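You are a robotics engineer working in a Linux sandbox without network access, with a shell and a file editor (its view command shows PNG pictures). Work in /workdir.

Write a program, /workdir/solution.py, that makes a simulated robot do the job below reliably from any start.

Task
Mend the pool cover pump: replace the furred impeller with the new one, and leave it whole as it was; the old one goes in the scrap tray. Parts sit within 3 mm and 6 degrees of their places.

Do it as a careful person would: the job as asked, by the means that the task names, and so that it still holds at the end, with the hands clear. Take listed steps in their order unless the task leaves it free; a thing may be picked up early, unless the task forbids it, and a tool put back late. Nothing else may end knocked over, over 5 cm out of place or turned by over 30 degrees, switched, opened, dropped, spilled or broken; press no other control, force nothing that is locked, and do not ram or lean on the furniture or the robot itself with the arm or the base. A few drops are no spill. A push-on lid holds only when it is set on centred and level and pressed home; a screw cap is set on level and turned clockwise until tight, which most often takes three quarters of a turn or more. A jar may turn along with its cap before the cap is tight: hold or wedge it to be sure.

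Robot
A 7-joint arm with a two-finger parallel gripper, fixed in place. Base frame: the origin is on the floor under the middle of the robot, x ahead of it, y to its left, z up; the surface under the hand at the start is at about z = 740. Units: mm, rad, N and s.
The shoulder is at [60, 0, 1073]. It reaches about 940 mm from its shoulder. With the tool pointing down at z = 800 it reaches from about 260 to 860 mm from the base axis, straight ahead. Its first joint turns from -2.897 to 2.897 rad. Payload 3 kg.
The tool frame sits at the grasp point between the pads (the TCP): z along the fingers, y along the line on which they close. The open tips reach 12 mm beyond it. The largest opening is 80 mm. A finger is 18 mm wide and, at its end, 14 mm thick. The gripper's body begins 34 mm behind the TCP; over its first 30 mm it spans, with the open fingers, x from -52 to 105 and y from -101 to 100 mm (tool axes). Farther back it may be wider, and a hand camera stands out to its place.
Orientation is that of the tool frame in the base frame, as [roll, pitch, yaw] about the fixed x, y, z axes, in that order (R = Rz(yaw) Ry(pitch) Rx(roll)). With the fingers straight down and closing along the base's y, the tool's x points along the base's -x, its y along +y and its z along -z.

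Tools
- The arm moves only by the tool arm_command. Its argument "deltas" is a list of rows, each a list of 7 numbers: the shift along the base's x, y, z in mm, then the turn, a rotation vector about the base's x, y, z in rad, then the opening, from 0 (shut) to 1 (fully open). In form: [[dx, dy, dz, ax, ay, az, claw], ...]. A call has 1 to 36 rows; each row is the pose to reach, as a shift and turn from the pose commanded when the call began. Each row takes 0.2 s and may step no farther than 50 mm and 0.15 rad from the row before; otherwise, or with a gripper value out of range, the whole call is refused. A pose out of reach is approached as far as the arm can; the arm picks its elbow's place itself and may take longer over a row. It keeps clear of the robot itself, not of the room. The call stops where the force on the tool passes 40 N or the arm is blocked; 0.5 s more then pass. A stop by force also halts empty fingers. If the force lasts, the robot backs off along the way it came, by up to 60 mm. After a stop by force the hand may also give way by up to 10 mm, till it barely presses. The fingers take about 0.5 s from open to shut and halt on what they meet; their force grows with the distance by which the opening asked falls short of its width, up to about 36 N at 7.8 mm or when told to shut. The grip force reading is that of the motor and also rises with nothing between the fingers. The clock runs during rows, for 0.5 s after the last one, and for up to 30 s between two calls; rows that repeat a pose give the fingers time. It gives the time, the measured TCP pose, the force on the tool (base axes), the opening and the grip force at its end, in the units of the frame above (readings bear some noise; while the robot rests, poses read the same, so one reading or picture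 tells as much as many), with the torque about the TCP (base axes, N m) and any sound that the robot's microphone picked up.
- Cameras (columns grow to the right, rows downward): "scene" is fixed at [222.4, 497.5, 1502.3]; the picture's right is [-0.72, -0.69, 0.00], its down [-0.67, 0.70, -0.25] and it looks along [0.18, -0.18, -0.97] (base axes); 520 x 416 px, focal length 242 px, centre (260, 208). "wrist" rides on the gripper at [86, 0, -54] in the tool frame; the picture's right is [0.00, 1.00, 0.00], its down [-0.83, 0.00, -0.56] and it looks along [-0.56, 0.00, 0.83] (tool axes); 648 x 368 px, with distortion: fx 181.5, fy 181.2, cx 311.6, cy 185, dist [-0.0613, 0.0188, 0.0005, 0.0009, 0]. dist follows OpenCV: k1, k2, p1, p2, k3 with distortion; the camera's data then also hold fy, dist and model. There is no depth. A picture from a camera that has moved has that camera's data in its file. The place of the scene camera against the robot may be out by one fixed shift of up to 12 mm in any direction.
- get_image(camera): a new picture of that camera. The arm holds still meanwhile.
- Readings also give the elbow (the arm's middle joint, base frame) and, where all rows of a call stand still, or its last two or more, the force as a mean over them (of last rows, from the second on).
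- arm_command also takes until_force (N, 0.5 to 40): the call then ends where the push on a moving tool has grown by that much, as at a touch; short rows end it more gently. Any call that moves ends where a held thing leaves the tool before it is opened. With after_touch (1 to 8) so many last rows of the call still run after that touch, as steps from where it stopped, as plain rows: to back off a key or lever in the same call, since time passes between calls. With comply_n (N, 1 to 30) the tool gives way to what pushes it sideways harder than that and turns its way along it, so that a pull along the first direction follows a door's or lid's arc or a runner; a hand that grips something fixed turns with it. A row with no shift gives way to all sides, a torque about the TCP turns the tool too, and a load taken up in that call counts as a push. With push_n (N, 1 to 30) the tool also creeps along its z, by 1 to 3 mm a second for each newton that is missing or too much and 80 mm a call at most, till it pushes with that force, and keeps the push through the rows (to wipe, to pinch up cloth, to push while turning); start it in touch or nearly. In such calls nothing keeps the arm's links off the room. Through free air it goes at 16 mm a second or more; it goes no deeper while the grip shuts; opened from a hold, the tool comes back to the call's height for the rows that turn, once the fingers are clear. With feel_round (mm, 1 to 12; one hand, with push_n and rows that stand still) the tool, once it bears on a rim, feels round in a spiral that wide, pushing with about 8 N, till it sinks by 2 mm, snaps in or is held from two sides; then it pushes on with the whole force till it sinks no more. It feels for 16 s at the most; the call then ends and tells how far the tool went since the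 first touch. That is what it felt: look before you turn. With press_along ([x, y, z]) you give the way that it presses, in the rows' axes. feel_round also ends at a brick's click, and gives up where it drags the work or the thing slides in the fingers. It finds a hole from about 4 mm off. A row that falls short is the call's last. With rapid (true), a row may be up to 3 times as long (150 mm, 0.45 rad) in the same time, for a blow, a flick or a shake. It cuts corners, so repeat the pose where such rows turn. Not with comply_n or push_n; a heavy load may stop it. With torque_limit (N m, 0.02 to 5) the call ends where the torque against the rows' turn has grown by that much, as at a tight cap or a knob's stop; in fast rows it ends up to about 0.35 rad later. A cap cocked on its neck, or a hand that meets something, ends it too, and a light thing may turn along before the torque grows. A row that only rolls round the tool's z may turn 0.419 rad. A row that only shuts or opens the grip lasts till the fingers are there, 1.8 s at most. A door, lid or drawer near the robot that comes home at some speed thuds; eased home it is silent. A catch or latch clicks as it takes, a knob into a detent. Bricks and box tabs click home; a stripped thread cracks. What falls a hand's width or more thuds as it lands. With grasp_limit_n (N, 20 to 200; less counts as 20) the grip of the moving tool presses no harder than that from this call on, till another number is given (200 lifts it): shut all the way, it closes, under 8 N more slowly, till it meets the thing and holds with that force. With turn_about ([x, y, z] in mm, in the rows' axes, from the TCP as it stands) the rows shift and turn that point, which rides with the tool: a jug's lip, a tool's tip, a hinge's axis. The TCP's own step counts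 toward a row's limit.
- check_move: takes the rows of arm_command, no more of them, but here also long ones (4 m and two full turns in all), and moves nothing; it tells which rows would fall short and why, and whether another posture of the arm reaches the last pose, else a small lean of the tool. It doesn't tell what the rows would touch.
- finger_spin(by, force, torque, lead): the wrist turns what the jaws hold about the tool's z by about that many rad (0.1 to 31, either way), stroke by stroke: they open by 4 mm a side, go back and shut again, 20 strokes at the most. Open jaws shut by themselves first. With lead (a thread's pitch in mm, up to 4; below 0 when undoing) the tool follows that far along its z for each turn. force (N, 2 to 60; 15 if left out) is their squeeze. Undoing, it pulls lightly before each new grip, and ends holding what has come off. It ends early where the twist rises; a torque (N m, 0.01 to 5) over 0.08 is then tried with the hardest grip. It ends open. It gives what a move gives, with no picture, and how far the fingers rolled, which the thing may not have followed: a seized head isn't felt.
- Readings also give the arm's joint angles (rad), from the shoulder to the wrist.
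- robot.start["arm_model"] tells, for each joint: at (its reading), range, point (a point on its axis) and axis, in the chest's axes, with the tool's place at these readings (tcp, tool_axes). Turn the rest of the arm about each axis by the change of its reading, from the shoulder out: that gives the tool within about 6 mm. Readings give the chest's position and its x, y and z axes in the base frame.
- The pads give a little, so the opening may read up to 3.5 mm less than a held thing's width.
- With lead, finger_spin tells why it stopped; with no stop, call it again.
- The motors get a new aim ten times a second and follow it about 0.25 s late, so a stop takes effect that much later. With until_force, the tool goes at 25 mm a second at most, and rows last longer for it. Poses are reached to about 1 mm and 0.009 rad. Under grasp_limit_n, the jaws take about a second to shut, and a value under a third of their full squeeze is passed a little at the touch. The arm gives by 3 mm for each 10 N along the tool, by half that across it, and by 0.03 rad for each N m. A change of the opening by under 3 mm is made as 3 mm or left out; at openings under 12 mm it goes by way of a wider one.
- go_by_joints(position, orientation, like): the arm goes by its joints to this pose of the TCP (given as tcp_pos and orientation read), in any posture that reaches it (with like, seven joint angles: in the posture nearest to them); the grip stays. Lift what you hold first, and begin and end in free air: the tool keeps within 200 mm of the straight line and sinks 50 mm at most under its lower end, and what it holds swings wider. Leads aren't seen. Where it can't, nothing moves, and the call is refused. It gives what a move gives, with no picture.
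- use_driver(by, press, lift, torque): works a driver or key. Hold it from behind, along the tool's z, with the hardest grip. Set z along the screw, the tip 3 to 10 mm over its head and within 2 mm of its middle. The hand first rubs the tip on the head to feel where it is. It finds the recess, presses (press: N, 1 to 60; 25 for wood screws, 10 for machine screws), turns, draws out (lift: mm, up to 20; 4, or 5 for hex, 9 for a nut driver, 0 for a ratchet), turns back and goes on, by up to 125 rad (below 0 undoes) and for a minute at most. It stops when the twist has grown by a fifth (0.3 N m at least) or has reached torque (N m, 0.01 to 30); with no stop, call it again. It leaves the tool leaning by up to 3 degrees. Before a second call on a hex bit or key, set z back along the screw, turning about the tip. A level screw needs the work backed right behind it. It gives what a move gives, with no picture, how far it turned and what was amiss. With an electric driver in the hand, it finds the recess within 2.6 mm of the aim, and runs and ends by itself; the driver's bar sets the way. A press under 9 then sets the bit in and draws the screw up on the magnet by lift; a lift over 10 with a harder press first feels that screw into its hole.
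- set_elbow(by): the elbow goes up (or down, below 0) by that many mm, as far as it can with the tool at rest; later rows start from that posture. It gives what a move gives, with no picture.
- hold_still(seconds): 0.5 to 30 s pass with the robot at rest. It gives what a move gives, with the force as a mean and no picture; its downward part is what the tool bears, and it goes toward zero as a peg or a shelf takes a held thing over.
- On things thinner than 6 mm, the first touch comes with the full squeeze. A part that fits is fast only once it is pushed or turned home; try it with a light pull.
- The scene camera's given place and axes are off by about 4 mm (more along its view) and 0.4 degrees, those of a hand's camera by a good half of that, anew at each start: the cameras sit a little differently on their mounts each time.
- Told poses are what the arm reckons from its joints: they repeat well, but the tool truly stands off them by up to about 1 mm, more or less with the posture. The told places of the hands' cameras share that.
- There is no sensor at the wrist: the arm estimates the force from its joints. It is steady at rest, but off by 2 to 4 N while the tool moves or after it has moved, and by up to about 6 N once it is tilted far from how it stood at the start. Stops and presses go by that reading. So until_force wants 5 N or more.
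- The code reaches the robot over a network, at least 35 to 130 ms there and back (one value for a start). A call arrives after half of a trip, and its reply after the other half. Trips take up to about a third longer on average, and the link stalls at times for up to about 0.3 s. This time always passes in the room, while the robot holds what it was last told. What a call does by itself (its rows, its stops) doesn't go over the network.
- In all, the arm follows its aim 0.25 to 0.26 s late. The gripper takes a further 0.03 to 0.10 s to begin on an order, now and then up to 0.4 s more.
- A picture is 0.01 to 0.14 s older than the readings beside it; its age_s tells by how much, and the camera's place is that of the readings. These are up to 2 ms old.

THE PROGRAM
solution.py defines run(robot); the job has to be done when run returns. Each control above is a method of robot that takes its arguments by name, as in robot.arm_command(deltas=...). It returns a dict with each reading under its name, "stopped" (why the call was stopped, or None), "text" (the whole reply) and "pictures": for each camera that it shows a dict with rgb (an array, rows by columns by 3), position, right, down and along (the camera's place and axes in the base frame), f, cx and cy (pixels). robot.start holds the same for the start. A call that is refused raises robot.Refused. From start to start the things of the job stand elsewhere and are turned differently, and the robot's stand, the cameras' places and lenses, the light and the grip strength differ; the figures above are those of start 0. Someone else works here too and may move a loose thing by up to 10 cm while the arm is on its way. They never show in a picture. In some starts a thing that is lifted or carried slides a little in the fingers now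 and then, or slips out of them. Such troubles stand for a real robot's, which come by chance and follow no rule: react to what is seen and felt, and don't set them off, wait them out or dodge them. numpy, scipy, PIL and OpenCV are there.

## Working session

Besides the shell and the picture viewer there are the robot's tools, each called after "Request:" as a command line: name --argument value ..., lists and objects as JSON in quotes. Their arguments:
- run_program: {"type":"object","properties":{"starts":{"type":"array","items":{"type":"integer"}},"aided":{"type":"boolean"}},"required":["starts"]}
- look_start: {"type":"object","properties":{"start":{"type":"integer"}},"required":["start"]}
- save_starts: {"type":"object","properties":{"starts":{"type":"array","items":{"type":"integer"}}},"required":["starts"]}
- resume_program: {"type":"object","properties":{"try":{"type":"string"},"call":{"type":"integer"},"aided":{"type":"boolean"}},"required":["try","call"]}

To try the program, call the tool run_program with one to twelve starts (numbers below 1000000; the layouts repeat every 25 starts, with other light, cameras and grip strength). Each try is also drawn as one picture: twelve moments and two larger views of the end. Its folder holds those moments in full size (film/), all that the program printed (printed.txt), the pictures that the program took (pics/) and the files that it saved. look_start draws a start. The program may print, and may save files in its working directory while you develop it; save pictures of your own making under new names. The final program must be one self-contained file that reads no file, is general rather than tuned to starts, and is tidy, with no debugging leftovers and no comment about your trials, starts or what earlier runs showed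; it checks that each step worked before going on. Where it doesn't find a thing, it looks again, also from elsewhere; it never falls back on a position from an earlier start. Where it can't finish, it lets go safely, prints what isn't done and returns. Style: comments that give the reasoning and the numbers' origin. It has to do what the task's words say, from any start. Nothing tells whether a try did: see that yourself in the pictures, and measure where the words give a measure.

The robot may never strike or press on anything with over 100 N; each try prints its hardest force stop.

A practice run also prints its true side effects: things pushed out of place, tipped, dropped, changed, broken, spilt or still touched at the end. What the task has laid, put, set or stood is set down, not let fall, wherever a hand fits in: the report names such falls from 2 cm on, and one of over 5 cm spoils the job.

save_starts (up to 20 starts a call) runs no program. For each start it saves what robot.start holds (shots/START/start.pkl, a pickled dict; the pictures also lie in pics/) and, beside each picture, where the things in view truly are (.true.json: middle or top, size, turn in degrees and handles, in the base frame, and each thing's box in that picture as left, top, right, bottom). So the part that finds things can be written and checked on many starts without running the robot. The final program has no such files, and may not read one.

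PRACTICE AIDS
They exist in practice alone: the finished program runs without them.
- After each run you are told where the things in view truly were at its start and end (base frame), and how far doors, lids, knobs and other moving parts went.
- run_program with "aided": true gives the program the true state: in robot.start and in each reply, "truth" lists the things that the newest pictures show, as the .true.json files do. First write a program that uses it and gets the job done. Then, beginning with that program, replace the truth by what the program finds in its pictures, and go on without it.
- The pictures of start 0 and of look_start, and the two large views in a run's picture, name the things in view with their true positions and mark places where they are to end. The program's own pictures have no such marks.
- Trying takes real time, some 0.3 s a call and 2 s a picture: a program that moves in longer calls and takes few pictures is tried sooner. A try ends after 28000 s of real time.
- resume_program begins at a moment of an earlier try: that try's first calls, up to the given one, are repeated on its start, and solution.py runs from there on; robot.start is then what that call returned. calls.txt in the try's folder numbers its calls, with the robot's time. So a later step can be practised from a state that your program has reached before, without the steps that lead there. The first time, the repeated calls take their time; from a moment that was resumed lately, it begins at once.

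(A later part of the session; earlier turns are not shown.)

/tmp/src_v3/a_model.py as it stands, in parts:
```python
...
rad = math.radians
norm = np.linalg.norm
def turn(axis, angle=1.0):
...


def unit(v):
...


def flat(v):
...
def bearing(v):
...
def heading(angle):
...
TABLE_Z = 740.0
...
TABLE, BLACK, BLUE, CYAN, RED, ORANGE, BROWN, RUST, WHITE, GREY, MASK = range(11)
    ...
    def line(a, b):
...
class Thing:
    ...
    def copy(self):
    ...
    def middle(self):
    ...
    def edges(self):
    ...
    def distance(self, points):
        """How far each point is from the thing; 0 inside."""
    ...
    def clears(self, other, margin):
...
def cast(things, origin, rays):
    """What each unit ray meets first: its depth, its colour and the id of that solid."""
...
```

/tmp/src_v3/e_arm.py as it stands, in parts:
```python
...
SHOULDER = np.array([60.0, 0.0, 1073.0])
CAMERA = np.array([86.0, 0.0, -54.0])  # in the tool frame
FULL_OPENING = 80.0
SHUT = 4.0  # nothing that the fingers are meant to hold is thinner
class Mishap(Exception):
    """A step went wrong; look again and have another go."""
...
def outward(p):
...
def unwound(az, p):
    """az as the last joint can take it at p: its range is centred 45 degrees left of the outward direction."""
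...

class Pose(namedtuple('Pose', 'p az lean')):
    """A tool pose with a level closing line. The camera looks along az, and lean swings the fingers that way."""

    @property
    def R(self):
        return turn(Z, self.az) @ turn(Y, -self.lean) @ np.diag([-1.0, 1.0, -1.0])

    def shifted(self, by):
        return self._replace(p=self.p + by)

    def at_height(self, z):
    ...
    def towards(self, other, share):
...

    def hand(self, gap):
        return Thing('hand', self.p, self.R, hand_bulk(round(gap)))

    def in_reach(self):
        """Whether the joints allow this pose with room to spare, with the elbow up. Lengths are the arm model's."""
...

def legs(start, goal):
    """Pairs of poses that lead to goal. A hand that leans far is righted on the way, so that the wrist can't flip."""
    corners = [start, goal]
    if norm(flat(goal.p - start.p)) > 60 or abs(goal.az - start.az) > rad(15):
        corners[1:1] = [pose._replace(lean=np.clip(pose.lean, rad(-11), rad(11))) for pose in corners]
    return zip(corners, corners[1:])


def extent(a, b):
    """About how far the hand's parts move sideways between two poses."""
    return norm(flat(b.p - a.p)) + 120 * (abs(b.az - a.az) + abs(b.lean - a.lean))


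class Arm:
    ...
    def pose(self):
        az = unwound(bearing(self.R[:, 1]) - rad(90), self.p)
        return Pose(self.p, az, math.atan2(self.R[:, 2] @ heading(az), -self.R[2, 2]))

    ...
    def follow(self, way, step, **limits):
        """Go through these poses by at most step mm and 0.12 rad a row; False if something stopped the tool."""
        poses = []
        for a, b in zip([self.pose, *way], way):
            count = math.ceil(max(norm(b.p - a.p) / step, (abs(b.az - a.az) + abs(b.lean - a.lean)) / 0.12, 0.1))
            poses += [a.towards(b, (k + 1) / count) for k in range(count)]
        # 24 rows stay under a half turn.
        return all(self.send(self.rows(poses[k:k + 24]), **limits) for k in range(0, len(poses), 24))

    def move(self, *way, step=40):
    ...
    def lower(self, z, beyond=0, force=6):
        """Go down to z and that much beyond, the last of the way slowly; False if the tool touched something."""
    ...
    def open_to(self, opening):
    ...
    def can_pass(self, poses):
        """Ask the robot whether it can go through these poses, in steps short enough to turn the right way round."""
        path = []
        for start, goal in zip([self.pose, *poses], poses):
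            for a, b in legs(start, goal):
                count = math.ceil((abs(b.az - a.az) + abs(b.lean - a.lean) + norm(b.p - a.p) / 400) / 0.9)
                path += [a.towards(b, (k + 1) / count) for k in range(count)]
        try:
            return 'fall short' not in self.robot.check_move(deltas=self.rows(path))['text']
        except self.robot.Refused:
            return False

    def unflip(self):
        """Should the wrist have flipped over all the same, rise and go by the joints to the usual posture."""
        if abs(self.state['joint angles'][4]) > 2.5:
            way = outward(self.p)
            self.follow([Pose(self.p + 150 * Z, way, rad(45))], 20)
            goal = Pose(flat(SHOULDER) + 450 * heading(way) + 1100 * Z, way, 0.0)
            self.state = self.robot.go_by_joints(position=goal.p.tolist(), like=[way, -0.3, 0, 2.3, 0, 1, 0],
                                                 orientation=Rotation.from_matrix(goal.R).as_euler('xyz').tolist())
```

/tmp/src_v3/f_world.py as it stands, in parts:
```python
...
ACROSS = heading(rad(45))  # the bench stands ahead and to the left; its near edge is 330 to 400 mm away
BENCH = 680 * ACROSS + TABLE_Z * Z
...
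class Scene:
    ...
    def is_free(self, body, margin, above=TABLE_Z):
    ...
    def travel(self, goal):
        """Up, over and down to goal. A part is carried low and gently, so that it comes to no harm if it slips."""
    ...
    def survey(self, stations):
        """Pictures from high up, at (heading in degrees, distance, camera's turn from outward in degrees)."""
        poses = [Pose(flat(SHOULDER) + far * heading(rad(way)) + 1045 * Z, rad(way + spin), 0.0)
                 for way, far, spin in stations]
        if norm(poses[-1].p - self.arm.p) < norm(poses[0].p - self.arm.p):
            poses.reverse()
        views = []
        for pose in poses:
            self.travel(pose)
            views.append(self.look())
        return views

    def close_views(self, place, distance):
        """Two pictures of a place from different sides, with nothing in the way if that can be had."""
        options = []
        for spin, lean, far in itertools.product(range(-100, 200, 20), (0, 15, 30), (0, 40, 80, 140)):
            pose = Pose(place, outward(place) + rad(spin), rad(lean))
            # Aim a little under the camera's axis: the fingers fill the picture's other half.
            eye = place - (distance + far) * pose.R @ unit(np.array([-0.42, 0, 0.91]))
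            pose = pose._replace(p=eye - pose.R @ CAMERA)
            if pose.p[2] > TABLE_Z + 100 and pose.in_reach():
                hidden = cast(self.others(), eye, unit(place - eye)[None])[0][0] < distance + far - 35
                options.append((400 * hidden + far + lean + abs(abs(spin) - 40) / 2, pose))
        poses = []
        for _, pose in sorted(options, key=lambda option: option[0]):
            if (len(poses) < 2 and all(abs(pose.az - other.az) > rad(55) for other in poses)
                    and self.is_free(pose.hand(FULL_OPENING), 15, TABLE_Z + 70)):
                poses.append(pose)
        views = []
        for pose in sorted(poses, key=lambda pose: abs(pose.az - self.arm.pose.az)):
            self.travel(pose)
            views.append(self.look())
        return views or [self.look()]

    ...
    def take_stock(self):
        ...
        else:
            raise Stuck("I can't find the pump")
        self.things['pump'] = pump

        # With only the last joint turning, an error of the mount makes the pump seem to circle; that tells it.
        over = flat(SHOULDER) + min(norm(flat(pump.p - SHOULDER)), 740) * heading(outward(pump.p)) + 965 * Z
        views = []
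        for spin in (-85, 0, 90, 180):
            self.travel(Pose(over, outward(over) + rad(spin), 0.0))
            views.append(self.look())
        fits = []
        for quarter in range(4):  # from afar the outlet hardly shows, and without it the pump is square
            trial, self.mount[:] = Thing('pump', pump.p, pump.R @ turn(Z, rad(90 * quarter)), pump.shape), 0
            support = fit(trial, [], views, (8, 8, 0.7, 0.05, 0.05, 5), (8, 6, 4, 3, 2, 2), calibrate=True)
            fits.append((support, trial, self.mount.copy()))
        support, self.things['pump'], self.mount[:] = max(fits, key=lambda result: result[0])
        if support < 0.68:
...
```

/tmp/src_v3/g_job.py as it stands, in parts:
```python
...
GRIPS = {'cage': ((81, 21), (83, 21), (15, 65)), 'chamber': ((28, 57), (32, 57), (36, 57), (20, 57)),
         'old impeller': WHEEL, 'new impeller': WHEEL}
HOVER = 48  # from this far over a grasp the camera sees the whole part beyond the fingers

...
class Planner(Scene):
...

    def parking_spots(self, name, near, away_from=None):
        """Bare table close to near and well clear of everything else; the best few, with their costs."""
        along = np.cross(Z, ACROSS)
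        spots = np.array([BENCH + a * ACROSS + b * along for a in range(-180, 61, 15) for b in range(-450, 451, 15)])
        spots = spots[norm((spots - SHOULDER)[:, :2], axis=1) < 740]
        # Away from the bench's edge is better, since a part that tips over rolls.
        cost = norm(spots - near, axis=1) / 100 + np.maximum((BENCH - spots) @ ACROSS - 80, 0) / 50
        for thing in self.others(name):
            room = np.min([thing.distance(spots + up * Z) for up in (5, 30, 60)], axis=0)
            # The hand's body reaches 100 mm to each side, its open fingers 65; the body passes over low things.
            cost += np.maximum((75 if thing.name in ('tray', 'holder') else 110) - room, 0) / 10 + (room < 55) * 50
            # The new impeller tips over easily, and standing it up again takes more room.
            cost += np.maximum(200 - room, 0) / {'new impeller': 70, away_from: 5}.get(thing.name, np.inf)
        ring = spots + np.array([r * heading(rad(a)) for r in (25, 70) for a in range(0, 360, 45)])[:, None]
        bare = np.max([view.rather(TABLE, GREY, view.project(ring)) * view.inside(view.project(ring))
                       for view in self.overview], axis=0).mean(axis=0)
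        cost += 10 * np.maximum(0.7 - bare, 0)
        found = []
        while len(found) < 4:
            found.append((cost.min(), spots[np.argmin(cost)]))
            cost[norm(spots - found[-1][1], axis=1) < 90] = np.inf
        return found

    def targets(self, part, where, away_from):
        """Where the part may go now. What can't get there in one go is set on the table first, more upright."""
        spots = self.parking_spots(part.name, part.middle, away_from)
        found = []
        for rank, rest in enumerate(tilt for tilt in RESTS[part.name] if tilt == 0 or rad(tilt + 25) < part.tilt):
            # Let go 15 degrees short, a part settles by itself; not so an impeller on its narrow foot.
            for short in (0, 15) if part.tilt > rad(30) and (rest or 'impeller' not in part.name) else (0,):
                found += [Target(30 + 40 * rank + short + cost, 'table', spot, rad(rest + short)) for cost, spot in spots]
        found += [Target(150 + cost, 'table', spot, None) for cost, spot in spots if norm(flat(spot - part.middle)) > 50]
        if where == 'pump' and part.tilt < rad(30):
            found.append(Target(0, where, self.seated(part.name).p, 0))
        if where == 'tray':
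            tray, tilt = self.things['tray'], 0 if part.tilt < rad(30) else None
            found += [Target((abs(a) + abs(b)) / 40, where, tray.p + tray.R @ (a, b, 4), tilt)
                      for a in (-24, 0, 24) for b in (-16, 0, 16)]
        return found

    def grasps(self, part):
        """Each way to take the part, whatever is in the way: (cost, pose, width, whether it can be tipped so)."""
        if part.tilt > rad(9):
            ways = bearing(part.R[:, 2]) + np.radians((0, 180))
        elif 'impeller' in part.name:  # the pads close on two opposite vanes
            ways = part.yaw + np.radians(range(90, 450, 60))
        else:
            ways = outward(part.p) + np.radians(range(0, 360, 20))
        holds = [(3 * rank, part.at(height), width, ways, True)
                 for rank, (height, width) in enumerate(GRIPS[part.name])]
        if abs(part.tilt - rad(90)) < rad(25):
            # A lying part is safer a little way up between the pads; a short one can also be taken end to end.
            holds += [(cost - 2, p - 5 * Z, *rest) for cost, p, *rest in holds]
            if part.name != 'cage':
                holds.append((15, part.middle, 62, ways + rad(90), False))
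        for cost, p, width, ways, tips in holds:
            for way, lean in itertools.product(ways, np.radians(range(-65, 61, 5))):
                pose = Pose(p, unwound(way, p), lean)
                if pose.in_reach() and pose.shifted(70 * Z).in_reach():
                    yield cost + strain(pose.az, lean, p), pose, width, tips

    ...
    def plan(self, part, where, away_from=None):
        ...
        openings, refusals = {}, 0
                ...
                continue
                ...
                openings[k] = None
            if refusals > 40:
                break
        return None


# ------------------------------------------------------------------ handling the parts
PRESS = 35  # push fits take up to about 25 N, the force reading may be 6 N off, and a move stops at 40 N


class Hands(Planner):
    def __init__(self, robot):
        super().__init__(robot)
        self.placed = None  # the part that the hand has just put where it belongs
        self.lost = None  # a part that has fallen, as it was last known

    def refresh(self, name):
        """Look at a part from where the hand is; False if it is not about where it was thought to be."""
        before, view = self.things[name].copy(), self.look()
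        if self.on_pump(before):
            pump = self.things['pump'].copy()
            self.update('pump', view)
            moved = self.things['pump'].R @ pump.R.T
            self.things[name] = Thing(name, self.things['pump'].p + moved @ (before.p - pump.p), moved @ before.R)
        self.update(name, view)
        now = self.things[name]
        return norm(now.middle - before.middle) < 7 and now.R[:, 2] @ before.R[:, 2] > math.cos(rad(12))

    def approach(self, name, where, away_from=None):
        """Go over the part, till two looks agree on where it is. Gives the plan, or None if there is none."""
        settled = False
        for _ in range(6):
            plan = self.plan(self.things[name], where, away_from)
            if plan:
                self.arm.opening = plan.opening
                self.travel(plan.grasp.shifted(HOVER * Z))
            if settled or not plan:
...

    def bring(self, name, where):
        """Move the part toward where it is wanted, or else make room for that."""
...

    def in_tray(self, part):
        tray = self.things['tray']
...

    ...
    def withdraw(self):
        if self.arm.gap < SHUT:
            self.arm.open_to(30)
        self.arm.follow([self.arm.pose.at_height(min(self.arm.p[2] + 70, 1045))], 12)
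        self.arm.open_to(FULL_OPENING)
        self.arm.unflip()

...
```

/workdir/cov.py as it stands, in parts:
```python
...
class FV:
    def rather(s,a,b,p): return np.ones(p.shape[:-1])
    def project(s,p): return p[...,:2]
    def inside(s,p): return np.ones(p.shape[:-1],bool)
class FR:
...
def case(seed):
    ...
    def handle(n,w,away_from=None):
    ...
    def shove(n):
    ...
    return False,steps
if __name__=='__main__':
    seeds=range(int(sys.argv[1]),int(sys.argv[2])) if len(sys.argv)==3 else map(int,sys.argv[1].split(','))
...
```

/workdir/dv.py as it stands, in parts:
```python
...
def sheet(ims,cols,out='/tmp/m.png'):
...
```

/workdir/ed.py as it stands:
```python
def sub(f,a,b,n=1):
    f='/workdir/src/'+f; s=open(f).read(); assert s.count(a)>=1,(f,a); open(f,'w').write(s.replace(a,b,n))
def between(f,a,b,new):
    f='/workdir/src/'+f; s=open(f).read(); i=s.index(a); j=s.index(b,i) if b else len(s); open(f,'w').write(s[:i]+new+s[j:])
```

```bash
cd /workdir; export OMP_NUM_THREADS=1 OPENBLAS_NUM_THREADS=1; python - <<'E'
from ed import *
between('g_job.py','    def parking_spots(','    def targets(','''    def crowding(self, name, spots, away_from=None):
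        """What each of these spots on the table costs as a place for the part."""
        # Away from the bench's edge is better, since a part that tips over rolls. Far out, the hand can't lean.
        cost = np.maximum((BENCH - spots) @ ACROSS - 80, 0) / 50
        cost += np.maximum(norm((spots - SHOULDER)[:, :2], axis=1) - 720, 0) / 4
        for thing in self.others(name):
            room = np.min([thing.distance(spots + up * Z) for up in (5, 30, 60)], axis=0)
            # The hand's body reaches 100 mm to each side, its open fingers 65; the body passes over low things.
            cost += np.maximum((75 if thing.name in ('tray', 'holder') else 110) - room, 0) / 10
            cost += np.clip(60 - room, 0, 30)
            # The new impeller tips over easily, and standing it up again takes more room.
            cost += np.maximum(200 - room, 0) / {'new impeller': 70, away_from: 5}.get(thing.name, np.inf)
        ring = spots + np.array([r * heading(rad(a)) for r in (25, 70) for a in range(0, 360, 45)])[:, None]
        bare = np.max([view.rather(TABLE, GREY, view.project(ring)) * view.inside(view.project(ring))
                       for view in self.overview], axis=0).mean(axis=0)
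        return cost + 10 * np.maximum(0.7 - bare, 0)

    def parking_spots(self, name, near, away_from=None):
        """Bare table close to near and well clear of everything else; the best few, with their costs."""
        along = np.cross(Z, ACROSS)
        spots = np.array([BENCH + a * ACROSS + b * along for a in range(-180, 61, 15) for b in range(-450, 451, 15)])
        cost = self.crowding(name, spots, away_from) + norm(spots - near, axis=1) / 100
        found = []
        while len(found) < 4:
            found.append((cost.min(), spots[np.argmin(cost)]))
            cost[norm(spots - found[-1][1], axis=1) < 90] = np.inf
        return found

''')
sub('g_job.py','''            if refusals > 40:
                break
        return None
''','''            if refusals > 40:
                break
        return None

    def lanes(self, part):
        """Shifts along the table that take the part past everything to a less crowded spot, best first."""
        shifts = np.array([length * heading(rad(a)) for length in (40, 80, 120) for a in range(0, 360, 15)])
        paths = part.middle + shifts[:, None] * np.linspace(0, 1, 13)[:, None]
        room = np.min([thing.distance(paths.reshape(-1, 3)) for thing in self.others(part.name)], axis=0)
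        # It may brush what it lies against: it then rolls along that.
        passes = room.reshape(len(shifts), -1).min(axis=1) > min(room[0], part.middle[2] - part.lowest + 10) - 4
        here = flat(part.middle) + TABLE_Z * Z
        gain = self.crowding(part.name, here[None]) - self.crowding(part.name, here + shifts) - norm(shifts, axis=1) / 60
        return [shifts[k] for k in np.argsort(-gain) if passes[k] and gain[k] > 0]

    def plan_shove(self, part):
        """The first and last pose of a push with the shut fingers that brings the part into the open; or None."""
        others = self.others(part.name)

        def fits(pose, things, ups=(0, 16, 40, 70)):
            return all(p.in_reach() and all(p.hand(NIP).clears(thing, 2) for thing in things)
                       for p in (pose.shifted(up * Z) for up in ups))

        for shift in self.lanes(part):
            way, back = unit(shift), ((part.middle - part.edges) @ unit(shift)).max()
            for lean, spin, gap, up in itertools.product((0, 20, -20, 40, -40), range(0, 360, 45), (20, 32), (18, 25)):
                p = flat(part.middle - (back + gap) * way) + (TABLE_Z + up) * Z
                start = Pose(p, unwound(bearing(way) + rad(spin), p), rad(lean))
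                end = start.shifted(shift + (gap - 12) * way)
                if (start.hand(NIP).lowest > TABLE_Z + 2 and fits(start, [part, *others]) and fits(end, others)
                        and all(fits(start.towards(end, share), others, (0,)) for share in (0.2, 0.4, 0.6, 0.8))
                        and self.arm.can_pass([start.shifted(70 * Z), start, end, end.shifted(70 * Z)])):
                    return start, end
        return None
''')
sub('g_job.py','''HOVER = 48 ''','''NIP = 3  # the opening for a shove
HOVER = 48 ''')
between('g_job.py','    def bring(','    def in_tray(','''    def shove(self, name):
        """Push a part that can't be taken where it is into the open, slowly; False if I see no way to."""
        stroke = self.plan_shove(self.things[name])
        if not stroke:
            return False
        start, end = stroke
        self.arm.opening = NIP
        self.travel(start.shifted(70 * Z))
        self.lost = self.things[name]
        if self.arm.lower(start.p[2]):
            self.arm.follow([end], 3, until_force=7)
            self.lost.p += self.arm.p - start.p
            self.arm.follow([self.arm.pose.towards(start, 0.1)], 3)
        self.withdraw()
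        return True

    def make_room(self, name):
        """Set the nearest loose neighbour of this part farther off; False if there is none that I can move."""
        part = self.things[name]
        near = [other for other in self.others(name) if other.name in GRIPS and other.lowest < TABLE_Z + 20
                and not self.in_tray(other) and not other.clears(part, 150)]
        near.sort(key=lambda other: norm(other.middle - part.middle))
        return any(self.handle(other.name, 'table', away_from=name) for other in near)

    def bring(self, name, where):
        """Move the part toward where it is wanted, or else make that possible. A shove may topple a standing part."""
        if self.handle(name, where):
            return
        part = self.things[name]
        remedies = [self.shove, self.make_room] if part.tilt > rad(9) else [self.make_room, self.shove]
        if part.lowest > TABLE_Z + 40 or not any(remedy(name) for remedy in remedies):
            self.lost = part
            raise Mishap(f"I see no way to take the {name}")

''')
sub('g_job.py','''        if self.arm.gap < SHUT:
            self.arm.open_to(30)
        self.arm.follow([self.arm.pose.at_height(min(self.arm.p[2] + 70, 1045))], 12)
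''','''        self.arm.opening = max(self.arm.opening, NIP)
        self.arm.follow([within_reach(self.arm.pose.at_height(min(self.arm.p[2] + 70, 1045)))], 12)
''')
between('e_arm.py','def legs(','def extent(','''def within_reach(pose):
    """The pose, drawn in toward the shoulder if the arm would be stretched too far for it."""
    while norm(flat(pose.p - SHOULDER)) > 700 and not pose.in_reach():
        pose = pose.shifted(-10 * heading(outward(pose.p)))
    return pose


def legs(start, goal):
    """Pairs of poses that lead to goal. A hand that leans far is righted on the way, so that the wrist can't flip."""
    corners = [start, goal]
    if norm(flat(goal.p - start.p)) > 60 or abs(goal.az - start.az) > rad(15):
        corners[1:1] = [within_reach(pose._replace(lean=np.clip(pose.lean, rad(-11), rad(11)))) for pose in corners]
    return zip(corners, corners[1:])


''')
sub('f_world.py','''                    and self.is_free(pose.hand(FULL_OPENING), 15, TABLE_Z + 70)):''','''                    and self.is_free(pose.hand(FULL_OPENING), 15, TABLE_Z + 70) and self.arm.can_pass([pose])):''')
E
(timeout 560 python cov.py 0 60 > /tmp/c1.txt & timeout 560 python cov.py 60 120 > /tmp/c2.txt; wait); cat /tmp/c1.txt /tmp/c2.txt
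```

```text
1 lay 10 old impeller tilt 74 far 806 axis 1 [(3, 'pump'), (29, 'tray')] FAIL ['other>table0.0'] 1s
4 lay 15 new impeller tilt 74 far 696 axis -76 [(18, 'pump'), (48, 'cage')] OK ['other>table0.0', 'shove', 'table0.0', 'pump0'] 4s
7 lay 22 new impeller tilt 150 far 698 axis -131 [(35, 'holder'), (51, 'pump')] FAIL ['other>table0.0'] 1s
10 lay 17 new impeller tilt 74 far 832 axis -105 [(47, 'leaflet'), (55, 'pump')] FAIL [] 0s
13 lay 21 new impeller tilt 74 far 812 axis -49 [(21, 'leaflet'), (75, 'pump')] FAIL [] 0s
19 lay 12 old impeller tilt 150 far 648 axis 61 [(20, 'pump'), (22, 'new impeller')] OK ['other>table0.0', 'shove', 'trayNone'] 2s
26 lay 19 old impeller tilt 74 far 708 axis 21 [(2, 'tray'), (33, 'pump')] OK ['other>table0.0', 'shove', 'trayNone'] 2s
28 lay 14 new impeller tilt 74 far 587 axis -79 [(43, 'pump'), (61, 'cage')] OK ['other>table0.0', 'shove', 'table0.0', 'pump0'] 4s
33 lay 21 old impeller tilt 74 far 727 axis -60 [(5, 'tray'), (27, 'pump')] FAIL ['other>table0.0', 'shove'] 5s
34 lay 1 cage tilt 141 far 614 axis 31 [(2, 'pump'), (78, 'tray')] FAIL [] 1s
40 lay 12 new impeller tilt 74 far 690 axis -53 [(13, 'pump'), (95, 'holder')] OK ['shove', 'table0.0', 'pump0'] 1s
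42 lay 1 new impeller tilt 150 far 792 axis -170 [(53, 'holder'), (68, 'pump')] OK ['tableNone', 'table89', 'table0.0', 'pump0'] 1s
44 lay 14 cage tilt 90 far 635 axis 61 [(9, 'pump'), (35, 'tray')] FAIL [] 1s
50 lay 17 new impeller tilt 74 far 759 axis 154 [(2, 'pump'), (74, 'holder')] FAIL ['other>table0.0'] 3s
59 lay 17 old impeller tilt 74 far 764 axis -15 [(1, 'pump'), (58, 'tray')] FAIL ['other>table0.0', 'other>table0.0'] 3s
{'new impeller': (24, 28), 'old impeller': (7, 10), 'chamber': (13, 13), 'cage': (7, 9)}
63 lay 10 old impeller tilt 74 far 826 axis 6 [(2, 'tray'), (29, 'pump')] FAIL ['other>table0.0'] 2s
70 lay 14 chamber tilt 90 far 709 axis -5 [(1, 'pump'), (5, 'tray')] OK ['other>table0.0', 'tableNone', 'table15', 'pump0'] 2s
73 lay 19 old impeller tilt 150 far 706 axis -1 [(6, 'pump'), (42, 'tray')] FAIL ['other>table0.0'] 1s
77 lay 1 new impeller tilt 74 far 727 axis 44 [(2, 'pump'), (75, 'holder')] FAIL ['other>table0.0'] 4s
90 lay 14 chamber tilt 0 far 897 axis -83 [(102, 'tray'), (182, 'leaflet')] FAIL [] 0s
93 lay 23 new impeller tilt 74 far 742 axis 118 [(18, 'pump'), (93, 'holder')] OK ['shove', 'table0.0', 'pump0'] 1s
95 lay 9 old impeller tilt 150 far 776 axis 9 [(6, 'tray'), (40, 'pump')] FAIL ['other>table0.0'] 2s
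96 lay 19 new impeller tilt 74 far 742 axis 150 [(12, 'pump'), (64, 'leaflet')] FAIL ['other>table0.0'] 3s
99 lay 23 old impeller tilt 74 far 768 axis 48 [(1, 'tray'), (17, 'pump')] FAIL ['other>table0.0'] 3s
100 lay 16 new impeller tilt 74 far 477 axis 48 [(93, 'pump'), (138, 'holder')] OK ['tableNone', 'tableNone', 'table0.0', 'pump0'] 2s
105 lay 6 new impeller tilt 150 far 779 axis -15 [(107, 'tray'), (119, 'pump')] OK ['tableNone', 'tableNone', 'table89', 'table0.0', 'pump0'] 1s
112 lay 4 cage tilt 141 far 692 axis 39 [(1, 'pump'), (54, 'holder')] OK ['tableNone', 'table90', 'table0.0', 'pump0'] 1s
115 lay 13 new impeller tilt 74 far 695 axis 116 [(40, 'pump'), (45, 'holder')] OK ['other>table0.0', 'shove', 'tableNone', 'table0.0', 'pump0'] 3s
118 lay 8 new impeller tilt 150 far 812 axis 62 [(60, 'holder'), (85, 'leaflet')] OK ['tableNone', 'table89', 'table0.0', 'pump0'] 1s
{'chamber': (10, 11), 'new impeller': (28, 30), 'old impeller': (8, 12), 'cage': (7, 7)}
```

```bash
cd /workdir; export OMP_NUM_THREADS=1 OPENBLAS_NUM_THREADS=1; cat > top.py <<'E'
exec(open('/workdir/cov.py').read().split("if __name__")[0])
PAL={TABLE:(190,200,210),BLACK:(40,40,40),BLUE:(180,80,20),CYAN:(220,160,40),RED:(40,40,200),ORANGE:(40,140,220),BROWN:(30,80,120),RUST:(20,40,90),WHITE:(255,255,255),GREY:(140,140,140),MASK:(150,230,150)}
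def top(things,c,size=330):
    o=heading(outward(c)); l=np.cross(Z,o); a,b=np.meshgrid(np.arange(size)-size/2,np.arange(size)-size/2)
    P=flat(c)+740*Z+1.4*(-b.reshape(-1,1)*o-a.reshape(-1,1)*l); sky=c+2e4*Z
    d,col,_=cast(things,sky,unit(P-sky)); return np.array([PAL[k] for k in range(11)],np.uint8)[col].reshape(size,size,3)
if __name__=='__main__':
    ims=[]
    for seed in map(int,sys.argv[1].split(',')):
        s,J,name,where=case(seed); t=J.things[name]; im=top(J.others(),t.middle).copy(); L=J.lanes(t); o=heading(outward(t.middle)); l=np.cross(Z,o)
        for sh in L: cv2.line(im,(165,165),(int(165-sh@l/1.4),int(165-sh@o/1.4)),(0,160,0),1)
        cv2.putText(im,'%d %s'%(seed,bool(J.plan_shove(t))),(5,15),0,.5,(0,0,0)); ims.append(im)
    sheet(ims,4)
E
python top.py 1,7,10,13,33,34,44,50,59,63,73,77,90,95,96,99
```

```text
(no output)
```

View /tmp/m.png

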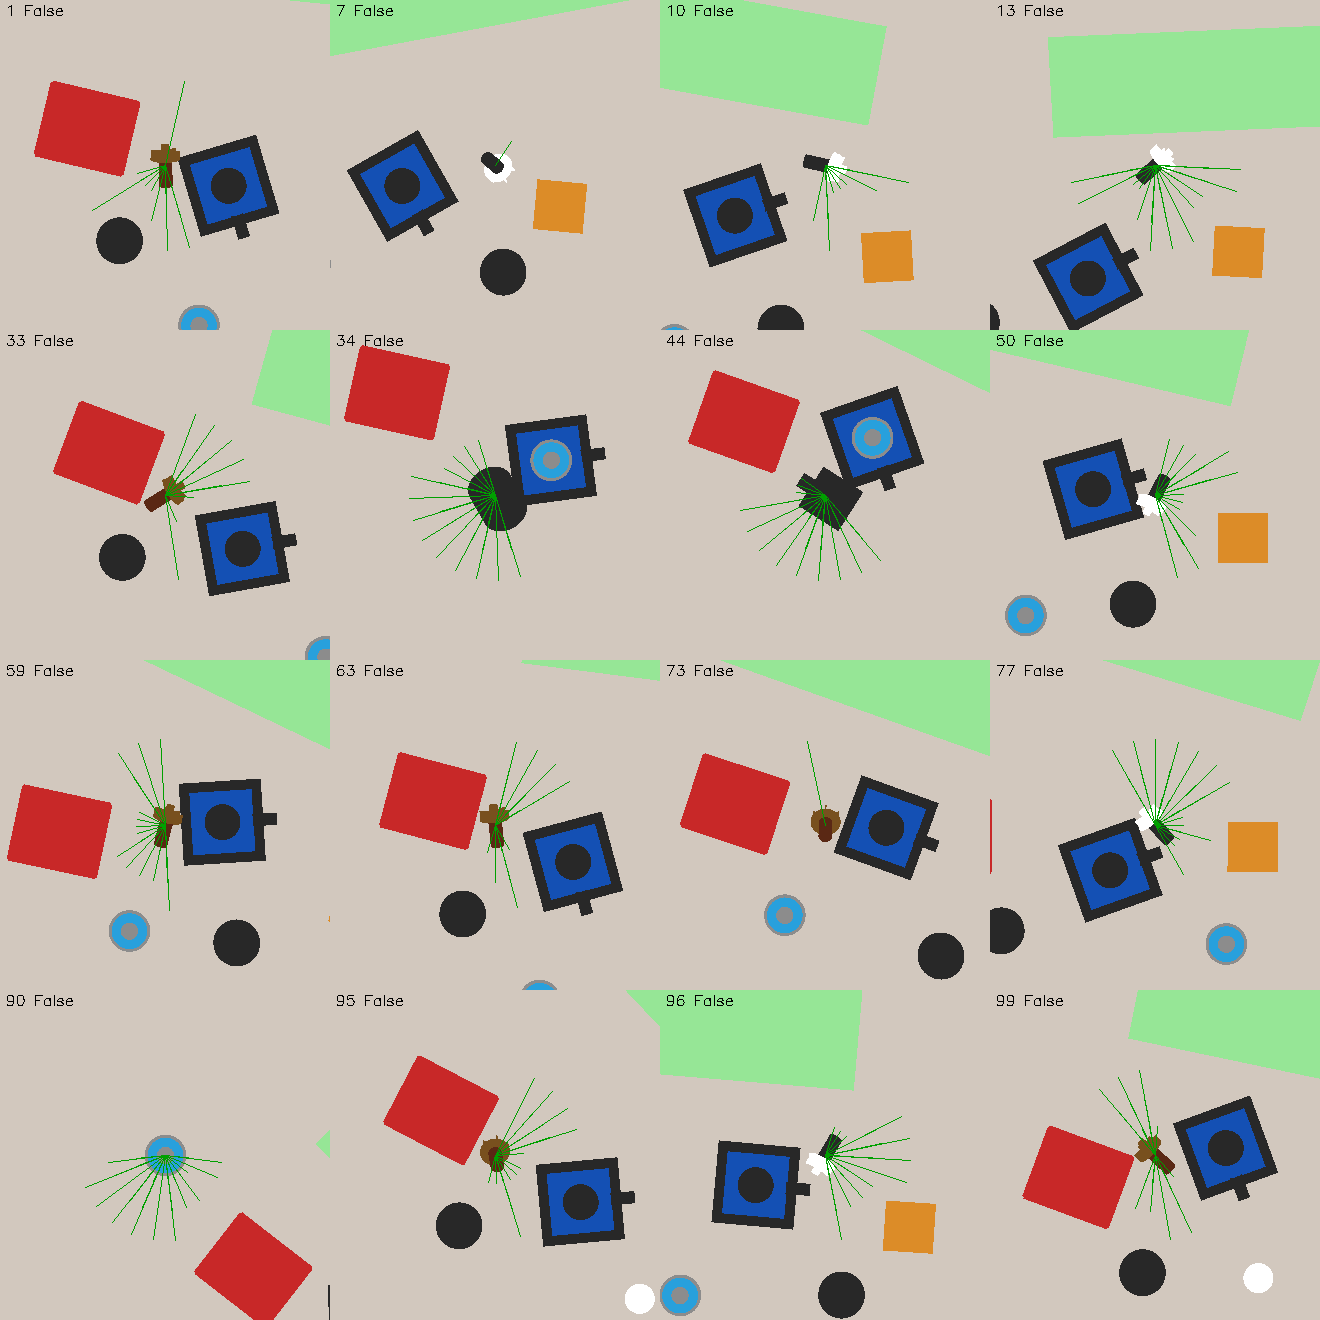

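```bash
cd /workdir; export OMP_NUM_THREADS=1 OPENBLAS_NUM_THREADS=1; python - <<'E'
from ed import *
between('g_job.py','''        for shift in self.lanes(part):''','''                start = Pose(p, unwound''','''        edges = part.edges - flat(part.middle)
        # Low down is best, but higher up the hand's body passes over more. The fingertips are 12 mm under the TCP.
        for shift, z in itertools.product(self.lanes(part), np.arange(TABLE_Z + 18, edges[:, 2].max(), 9)):
            way = unit(shift)
            back = -(edges[edges[:, 2] > z - 16] @ way).min()
            for lean, spin, gap in itertools.product((0, 20, -20, 40, -40), range(0, 360, 30), (20, 30)):
                p = flat(part.middle - (back + gap) * way) + z * Z
''')
sub('g_job.py','''            holds += [(cost - 2, p - 5 * Z, *rest) for cost, p, *rest in holds]
            if part.name != 'cage':
                holds.append((15, part.middle, 62, ways + rad(90), False))
''','''            if part.name != 'cage':
                holds.append((15, part.middle, 62, ways + rad(90), False))
            holds += [(cost + extra, p + up * Z, *rest) for cost, p, *rest in holds for extra, up in ((-2, -5), (25, 5))]
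''')
E
F=1,7,10,13,33,34,44,50; G=59,63,73,77,90,95,96,99
(timeout 560 python cov.py $F > /tmp/c1.txt & timeout 560 python cov.py $G > /tmp/c2.txt; wait); cat /tmp/c1.txt /tmp/c2.txt
```

```text
1 lay 10 old impeller tilt 74 far 806 axis 1 [(3, 'pump'), (29, 'tray')] FAIL ['other>table0.0'] 2s
7 lay 22 new impeller tilt 150 far 698 axis -131 [(35, 'holder'), (51, 'pump')] OK ['shove', 'table89', 'table0.0', 'pump0'] 1s
10 lay 17 new impeller tilt 74 far 832 axis -105 [(47, 'leaflet'), (55, 'pump')] FAIL [] 0s
13 lay 21 new impeller tilt 74 far 812 axis -49 [(21, 'leaflet'), (75, 'pump')] FAIL [] 1s
33 lay 21 old impeller tilt 74 far 727 axis -60 [(5, 'tray'), (27, 'pump')] OK ['other>table0.0', 'shove', 'trayNone'] 5s
34 lay 1 cage tilt 141 far 614 axis 31 [(2, 'pump'), (78, 'tray')] OK ['shove', 'table90', 'table15', 'pump0'] 3s
50 lay 17 new impeller tilt 74 far 759 axis 154 [(2, 'pump'), (74, 'holder')] FAIL ['other>table0.0'] 6s
{'old impeller': (1, 2), 'new impeller': (1, 4), 'cage': (2, 2)}
59 lay 17 old impeller tilt 74 far 764 axis -15 [(1, 'pump'), (58, 'tray')] FAIL ['other>table0.0', 'other>table0.0'] 7s
63 lay 10 old impeller tilt 74 far 826 axis 6 [(2, 'tray'), (29, 'pump')] FAIL ['other>table0.0'] 3s
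73 lay 19 old impeller tilt 150 far 706 axis -1 [(6, 'pump'), (42, 'tray')] OK ['shove', 'trayNone'] 0s
77 lay 1 new impeller tilt 74 far 727 axis 44 [(2, 'pump'), (75, 'holder')] FAIL ['other>table0.0'] 10s
90 lay 14 chamber tilt 0 far 897 axis -83 [(102, 'tray'), (182, 'leaflet')] FAIL [] 1s
95 lay 9 old impeller tilt 150 far 776 axis 9 [(6, 'tray'), (40, 'pump')] FAIL ['shove', 'shove', 'other>table0.0'] 16s
96 lay 19 new impeller tilt 74 far 742 axis 150 [(12, 'pump'), (64, 'leaflet')] FAIL ['other>table0.0'] 7s
99 lay 23 old impeller tilt 74 far 768 axis 48 [(1, 'tray'), (17, 'pump')] OK ['shove', 'shove', 'other>table0.0', 'trayNone'] 3s
{'old impeller': (2, 5), 'new impeller': (0, 2), 'chamber': (0, 1)}
```

```bash
cd /workdir; export OMP_NUM_THREADS=1 OPENBLAS_NUM_THREADS=1; python - <<'E'
from ed import *
between('e_arm.py','class Pose(','    def shifted(','''class Pose(namedtuple('Pose', 'p az lean roll', defaults=[0.0, 0.0])):
    """A tool pose. The camera looks along az, lean swings the fingers that way, and roll swings them to the left."""

    @property
    def R(self):
        return Rotation.from_euler('ZYX', (self.az, -self.lean, self.roll)).as_matrix() @ DOWN

''')
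sub('e_arm.py','''FULL_OPENING = 80.0''','''DOWN = np.diag([-1.0, 1.0, -1.0])  # the tool's axes when it points straight down
FULL_OPENING = 80.0''')
sub('e_arm.py','''    def hand(self, gap):''','''    def swing_to(self, other):
        return sum(abs(b - a) for a, b in zip(self[1:], other[1:]))

    def hand(self, gap):''')
sub('e_arm.py','''[within_reach(pose._replace(lean=np.clip(pose.lean, rad(-11), rad(11)))) for pose in corners]''','''[within_reach(Pose(pose.p, pose.az, np.clip(pose.lean, rad(-11), rad(11)))) for pose in corners]''')
sub('e_arm.py','''120 * (abs(b.az - a.az) + abs(b.lean - a.lean))''','''120 * a.swing_to(b)''')
sub('e_arm.py','''        az = unwound(bearing(self.R[:, 1]) - rad(90), self.p)
        return Pose(self.p, az, math.atan2(self.R[:, 2] @ heading(az), -self.R[2, 2]))''','''        az, pitch, roll = Rotation.from_matrix(self.R @ DOWN).as_euler('ZYX')
        return Pose(self.p, unwound(az, self.p), -pitch, roll)''')
sub('e_arm.py','''(abs(b.az - a.az) + abs(b.lean - a.lean)) / 0.12''','''a.swing_to(b) / 0.12''')
sub('e_arm.py','''(abs(b.az - a.az) + abs(b.lean - a.lean) + norm(b.p - a.p) / 400)''','''(a.swing_to(b) + norm(b.p - a.p) / 400)''')
sub('e_arm.py','+ 1100 * Z, way, 0.0)','+ 1100 * Z, way)')
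sub('f_world.py','rad(way + spin), 0.0)','rad(way + spin))')
sub('f_world.py','rad(spin), 0.0))','rad(spin)))')
between('g_job.py','    def plan_shove(','\n\n# ------------------------------------------------------------------ handling','''    def plan_shove(self, part):
        """The first and last pose of a push with the shut fingers that brings the part into the open; or None."""
        others, edges = self.others(part.name), part.edges - flat(part.middle)

        def fits(poses, things):
            hands = (pose.hand(NIP) for pose in poses)
            return all(hand.lowest > TABLE_Z + 2 and all(hand.clears(thing, 2) for thing in things) for hand in hands)

        # Low and upright is best. Higher up the hand's body passes over more, and aslant it reaches farther.
        slants = np.radians(list(itertools.product((0, 20, -20, 40, -40), (0, 18, -18))))
        for shift, z in itertools.product(self.lanes(part), np.arange(TABLE_Z + 18, edges[:, 2].max(), 9)):
            way = unit(shift)
            back = -(edges[edges[:, 2] > z - 16] @ way).min()  # of what the fingertips reach down to
            p = flat(part.middle - (back + 24) * way) + z * Z
            for (lean, roll), spin in itertools.product(slants, range(0, 360, 30)):
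                start = Pose(p, unwound(bearing(way) + rad(spin), p), lean, roll)
                end = start.shifted(shift + 10 * way)
                path = [start.shifted(70 * Z), start, end, end.shifted(70 * Z)]
                if (all(pose.in_reach() for pose in path)
                        and fits((start.shifted(up * Z) for up in (0, 16, 40, 70)), [*others, part])
                        and fits((start.towards(end, share) for share in (1, 0.8, 0.6, 0.4, 0.2)), others)
                        and fits((end.shifted(up * Z) for up in (16, 40, 70)), others) and self.arm.can_pass(path)):
                    return start, end
        return None
''')
E
F=1,10,13,50,4,26; G=59,63,77,90,95,96,99
(timeout 560 python cov.py $F > /tmp/c1.txt & timeout 560 python cov.py $G > /tmp/c2.txt; wait); cat /tmp/c1.txt /tmp/c2.txt
```

```text
1 lay 10 old impeller tilt 74 far 806 axis 1 [(3, 'pump'), (29, 'tray')] FAIL ['other>table0.0'] 1s
10 lay 17 new impeller tilt 74 far 832 axis -105 [(47, 'leaflet'), (55, 'pump')] FAIL [] 0s
13 lay 21 new impeller tilt 74 far 812 axis -49 [(21, 'leaflet'), (75, 'pump')] OK ['shove', 'tableNone', 'table0.0', 'pump0'] 1s
50 lay 17 new impeller tilt 74 far 759 axis 154 [(2, 'pump'), (74, 'holder')] FAIL ['other>table0.0', 'shove'] 4s
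4 lay 15 new impeller tilt 74 far 696 axis -76 [(18, 'pump'), (48, 'cage')] OK ['shove', 'table0.0', 'pump0'] 1s
26 lay 19 old impeller tilt 74 far 708 axis 21 [(2, 'tray'), (33, 'pump')] OK ['other>table0.0', 'shove', 'trayNone'] 3s
{'old impeller': (1, 2), 'new impeller': (2, 4)}
59 lay 17 old impeller tilt 74 far 764 axis -15 [(1, 'pump'), (58, 'tray')] FAIL ['other>table0.0', 'other>table0.0'] 5s
63 lay 10 old impeller tilt 74 far 826 axis 6 [(2, 'tray'), (29, 'pump')] FAIL ['other>table0.0', 'shove'] 2s
77 lay 1 new impeller tilt 74 far 727 axis 44 [(2, 'pump'), (75, 'holder')] FAIL ['other>table0.0'] 5s
90 lay 14 chamber tilt 0 far 897 axis -83 [(102, 'tray'), (182, 'leaflet')] FAIL [] 1s
95 lay 9 old impeller tilt 150 far 776 axis 9 [(6, 'tray'), (40, 'pump')] OK ['shove', 'other>table0.0', 'shove', 'trayNone'] 1s
96 lay 19 new impeller tilt 74 far 742 axis 150 [(12, 'pump'), (64, 'leaflet')] FAIL ['other>table0.0'] 5s
99 lay 23 old impeller tilt 74 far 768 axis 48 [(1, 'tray'), (17, 'pump')] OK ['shove', 'other>table0.0', 'shove', 'trayNone'] 4s
{'old impeller': (2, 4), 'new impeller': (0, 2), 'chamber': (0, 1)}
```

```bash
cd /workdir; export OMP_NUM_THREADS=1 OPENBLAS_NUM_THREADS=1; python - <<'E'
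from ed import *
between('g_job.py','    def plan_shove(','\n\n# ------------------------------------------------------------------ handling','''    def plan_shove(self, part):
        """The first and last pose of a push with the shut fingers that brings the part into the open; or None."""
        others, lanes, edges = self.others(part.name), self.lanes(part), part.edges - flat(part.middle)

        def fits(poses, things):
            hands = (pose.hand(NIP) for pose in poses)
            return all(hand.lowest > TABLE_Z + 2 and all(hand.clears(thing, 2) for thing in things) for hand in hands)

        # Low and upright is best. Higher up the hand's body passes over more, and aslant it reaches farther.
        dice = np.random.default_rng(0)
        for boldness in np.geomspace(0.2, 1.5, 30000).clip(max=1) if lanes else ():
            shift = lanes[int(boldness * dice.uniform(0, len(lanes)))]
            z = TABLE_Z + 18 + boldness * dice.uniform(0, edges[:, 2].max() - TABLE_Z - 18)
            lean, roll, askew = boldness * dice.uniform(-1, 1, 3) * np.radians((45, 25, 15))
            way = turn(Z, askew) @ unit(shift)
            back = -(edges[edges[:, 2] > z - 16] @ way).min()  # of what the fingertips reach down to
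            p = flat(part.middle - (back + 22) * way) + z * Z
            start = Pose(p, unwound(dice.uniform(0, 2 * math.pi), p), lean, roll)
            end = start.shifted(shift + 10 * unit(shift))
            path = [start.shifted(70 * Z), start, end, end.shifted(70 * Z)]
            if (all(pose.in_reach() for pose in path)
                    and fits((start.shifted(up * Z) for up in (0, 16, 40, 70)), [*others, part])
                    and fits((start.towards(end, share) for share in (1, 0.8, 0.6, 0.4, 0.2)), others)
                    and fits((end.shifted(up * Z) for up in (16, 40, 70)), others) and self.arm.can_pass(path)):
                return start, end
        return None
''')
E
F=1,10,13,50,4,26; G=59,63,77,90,95,96,99
(timeout 560 python cov.py $F > /tmp/c1.txt & timeout 560 python cov.py $G > /tmp/c2.txt; wait); cat /tmp/c1.txt /tmp/c2.txt
```

```text
1 lay 10 old impeller tilt 74 far 806 axis 1 [(3, 'pump'), (29, 'tray')] FAIL ['other>table0.0'] 5s
10 lay 17 new impeller tilt 74 far 832 axis -105 [(47, 'leaflet'), (55, 'pump')] FAIL [] 2s
13 lay 21 new impeller tilt 74 far 812 axis -49 [(21, 'leaflet'), (75, 'pump')] OK ['shove', 'shove', 'tableNone', 'table0.0', 'pump0'] 3s
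50 lay 17 new impeller tilt 74 far 759 axis 154 [(2, 'pump'), (74, 'holder')] FAIL ['other>table0.0', 'shove'] 16s
4 lay 15 new impeller tilt 74 far 696 axis -76 [(18, 'pump'), (48, 'cage')] OK ['shove', 'table0.0', 'pump0'] 12s
26 lay 19 old impeller tilt 74 far 708 axis 21 [(2, 'tray'), (33, 'pump')] OK ['shove', 'other>table0.0', 'shove', 'trayNone'] 31s
{'old impeller': (1, 2), 'new impeller': (2, 4)}
59 lay 17 old impeller tilt 74 far 764 axis -15 [(1, 'pump'), (58, 'tray')] OK ['other>table0.0', 'shove', 'trayNone'] 10s
63 lay 10 old impeller tilt 74 far 826 axis 6 [(2, 'tray'), (29, 'pump')] FAIL ['other>table0.0', 'shove'] 7s
77 lay 1 new impeller tilt 74 far 727 axis 44 [(2, 'pump'), (75, 'holder')] FAIL ['other>table0.0'] 21s
90 lay 14 chamber tilt 0 far 897 axis -83 [(102, 'tray'), (182, 'leaflet')] FAIL [] 2s
95 lay 9 old impeller tilt 150 far 776 axis 9 [(6, 'tray'), (40, 'pump')] OK ['shove', 'shove', 'shove', 'shove', 'trayNone'] 29s
96 lay 19 new impeller tilt 74 far 742 axis 150 [(12, 'pump'), (64, 'leaflet')] OK ['shove', 'tableNone', 'table0.0', 'pump0'] 9s
99 lay 23 old impeller tilt 74 far 768 axis 48 [(1, 'tray'), (17, 'pump')] OK ['shove', 'shove', 'shove', 'other>table0.0', 'shove', 'trayNone'] 50s
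{'old impeller': (3, 4), 'new impeller': (1, 2), 'chamber': (0, 1)}
```

```bash
cd /workdir; export OMP_NUM_THREADS=1 OPENBLAS_NUM_THREADS=1; python - <<'E'
from ed import *
between('g_job.py','    def plan_shove(','\n\n# ------------------------------------------------------------------ handling','''    def plan_shove(self, part):
        """The first and last pose of a push with the shut fingers that brings the part into the open; or None."""
        others, edges = self.others(part.name), part.edges - flat(part.middle)

        def fits(poses, things):
            hands = (pose.hand(NIP) for pose in poses)
            return all(hand.lowest > TABLE_Z + 2 and all(hand.clears(thing, 2) for thing in things) for hand in hands)

        # Low and upright is best. Higher up the hand's body passes over more, and aslant it reaches farther.
        slants = np.radians(sorted(itertools.product(range(-36, 37, 12), range(-24, 25, 12)), key=norm))
        for shift, z in itertools.product(self.lanes(part), np.arange(TABLE_Z + 18, edges[:, 2].max() + 2, 8)):
            way = unit(shift)
            back = -(edges[edges[:, 2] > z - 16] @ way).min()  # of what the fingertips reach down to
            p = flat(part.middle - (back + 22) * way) + z * Z
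            for (lean, roll), spin in itertools.product(slants, range(0, 360, 30)):
                start = Pose(p, unwound(bearing(way) + rad(spin), p), lean, roll)
                end = start.shifted(shift + 10 * way)
                path = [start, end, start.shifted(70 * Z), end.shifted(70 * Z)]
                if (all(pose.in_reach() for pose in path)
                        and fits((start.shifted(up * Z) for up in (0, 16, 40, 70)), [*others, part])
                        and fits((start.towards(end, share) for share in (1, 0.8, 0.6, 0.4, 0.2)), others)
                        and fits((end.shifted(up * Z) for up in (16, 40, 70)), others)
                        and self.arm.can_pass([path[2], start, end, path[3]])):
                    return start, end
        return None
''')
sub('g_job.py','''path = [start, end, start.shifted(70 * Z), end.shifted(70 * Z)]''','''path = [start.shifted(70 * Z), start, end, end.shifted(70 * Z)]''')
sub('g_job.py','''others)
                        and self.arm.can_pass([path[2], start, end, path[3]])):''','''others) and self.arm.can_pass(path)):''')
E
F=1,10,13,50,4,26; G=59,63,77,90,95,96,99
(timeout 560 python cov.py $F > /tmp/c1.txt & timeout 560 python cov.py $G > /tmp/c2.txt; wait); cat /tmp/c1.txt /tmp/c2.txt
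```

```text
1 lay 10 old impeller tilt 74 far 806 axis 1 [(3, 'pump'), (29, 'tray')] FAIL ['other>table0.0'] 4s
10 lay 17 new impeller tilt 74 far 832 axis -105 [(47, 'leaflet'), (55, 'pump')] FAIL [] 1s
13 lay 21 new impeller tilt 74 far 812 axis -49 [(21, 'leaflet'), (75, 'pump')] OK ['shove', 'tableNone', 'table0.0', 'pump0'] 2s
50 lay 17 new impeller tilt 74 far 759 axis 154 [(2, 'pump'), (74, 'holder')] FAIL ['other>table0.0', 'shove'] 12s
4 lay 15 new impeller tilt 74 far 696 axis -76 [(18, 'pump'), (48, 'cage')] OK ['shove', 'table0.0', 'pump0'] 2s
26 lay 19 old impeller tilt 74 far 708 axis 21 [(2, 'tray'), (33, 'pump')] OK ['shove', 'trayNone'] 1s
{'old impeller': (1, 2), 'new impeller': (2, 4)}
59 lay 17 old impeller tilt 74 far 764 axis -15 [(1, 'pump'), (58, 'tray')] FAIL ['shove', 'shove'] 4s
63 lay 10 old impeller tilt 74 far 826 axis 6 [(2, 'tray'), (29, 'pump')] FAIL ['other>table0.0', 'shove'] 6s
77 lay 1 new impeller tilt 74 far 727 axis 44 [(2, 'pump'), (75, 'holder')] FAIL ['other>table0.0'] 18s
90 lay 14 chamber tilt 0 far 897 axis -83 [(102, 'tray'), (182, 'leaflet')] FAIL [] 2s
95 lay 9 old impeller tilt 150 far 776 axis 9 [(6, 'tray'), (40, 'pump')] FAIL ['shove', 'other>table0.0'] 3s
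96 lay 19 new impeller tilt 74 far 742 axis 150 [(12, 'pump'), (64, 'leaflet')] OK ['shove', 'tableNone', 'table0.0', 'pump0'] 2s
99 lay 23 old impeller tilt 74 far 768 axis 48 [(1, 'tray'), (17, 'pump')] OK ['shove', 'shove', 'trayNone'] 3s
{'old impeller': (1, 4), 'new impeller': (1, 2), 'chamber': (0, 1)}
```

```bash
cd /workdir; export OMP_NUM_THREADS=1 OPENBLAS_NUM_THREADS=1; python - <<'E'
from ed import *
between('g_job.py','    def bring(','    def in_tray(','''    def bring(self, name, where):
        """Move the part toward where it is wanted, or else make that possible."""
        if not (self.handle(name, where) or self.make_room(name) or self.shove(name)):
            self.lost = self.things[name]
            raise Mishap(f"I see no way to take the {name}")

''')
sub('g_job.py','''        stroke = self.plan_shove(self.things[name])
''','''        stroke = self.things[name].lowest < TABLE_Z + 20 and self.plan_shove(self.things[name])
''')
sub('g_job.py','''        cost += np.maximum(norm((spots - SHOULDER)[:, :2], axis=1) - 720, 0) / 4
''','''        cost += (np.maximum(norm((spots - SHOULDER)[:, :2], axis=1) - 700, 0) / 16) ** 2
''')
E
(timeout 570 python cov.py 0 120 > /tmp/c1.txt & timeout 570 python cov.py 120 240 > /tmp/c2.txt; wait); cat /tmp/c1.txt /tmp/c2.txt | grep -E "FAIL|\{"
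```

```text
1 lay 10 old impeller tilt 74 far 806 axis 1 [(3, 'pump'), (29, 'tray')] FAIL ['other>table0.0'] 3s
7 lay 22 new impeller tilt 150 far 698 axis -131 [(35, 'holder'), (51, 'pump')] FAIL ['other>table0.0'] 1s
10 lay 17 new impeller tilt 74 far 832 axis -105 [(47, 'leaflet'), (55, 'pump')] FAIL [] 2s
30 lay 2 chamber tilt 90 far 818 axis -9 [(3, 'pump'), (62, 'leaflet')] FAIL [] 4s
50 lay 17 new impeller tilt 74 far 759 axis 154 [(2, 'pump'), (74, 'holder')] FAIL ['other>table0.0'] 6s
59 lay 17 old impeller tilt 74 far 764 axis -15 [(1, 'pump'), (58, 'tray')] FAIL ['other>table0.0', 'other>table0.0'] 6s
63 lay 10 old impeller tilt 74 far 826 axis 6 [(2, 'tray'), (29, 'pump')] FAIL ['other>table0.0'] 1s
77 lay 1 new impeller tilt 74 far 727 axis 44 [(2, 'pump'), (75, 'holder')] FAIL ['other>table0.0'] 8s
90 lay 14 chamber tilt 0 far 877 axis -83 [(87, 'tray'), (181, 'leaflet')] FAIL [] 2s
{'new impeller': (54, 58), 'old impeller': (19, 22), 'chamber': (22, 24), 'cage': (16, 16)}
139 lay 9 old impeller tilt 74 far 824 axis -75 [(38, 'pump'), (49, 'tray')] FAIL ['other>table0.0'] 1s
189 lay 8 old impeller tilt 74 far 750 axis -44 [(1, 'pump'), (31, 'tray')] FAIL ['other>table0.0'] 2s
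211 lay 3 old impeller tilt 74 far 788 axis 20 [(2, 'pump'), (23, 'tray')] FAIL ['other>table0.0'] 3s
{'new impeller': (58, 58), 'cage': (22, 22), 'chamber': (11, 11), 'old impeller': (26, 29)}
```

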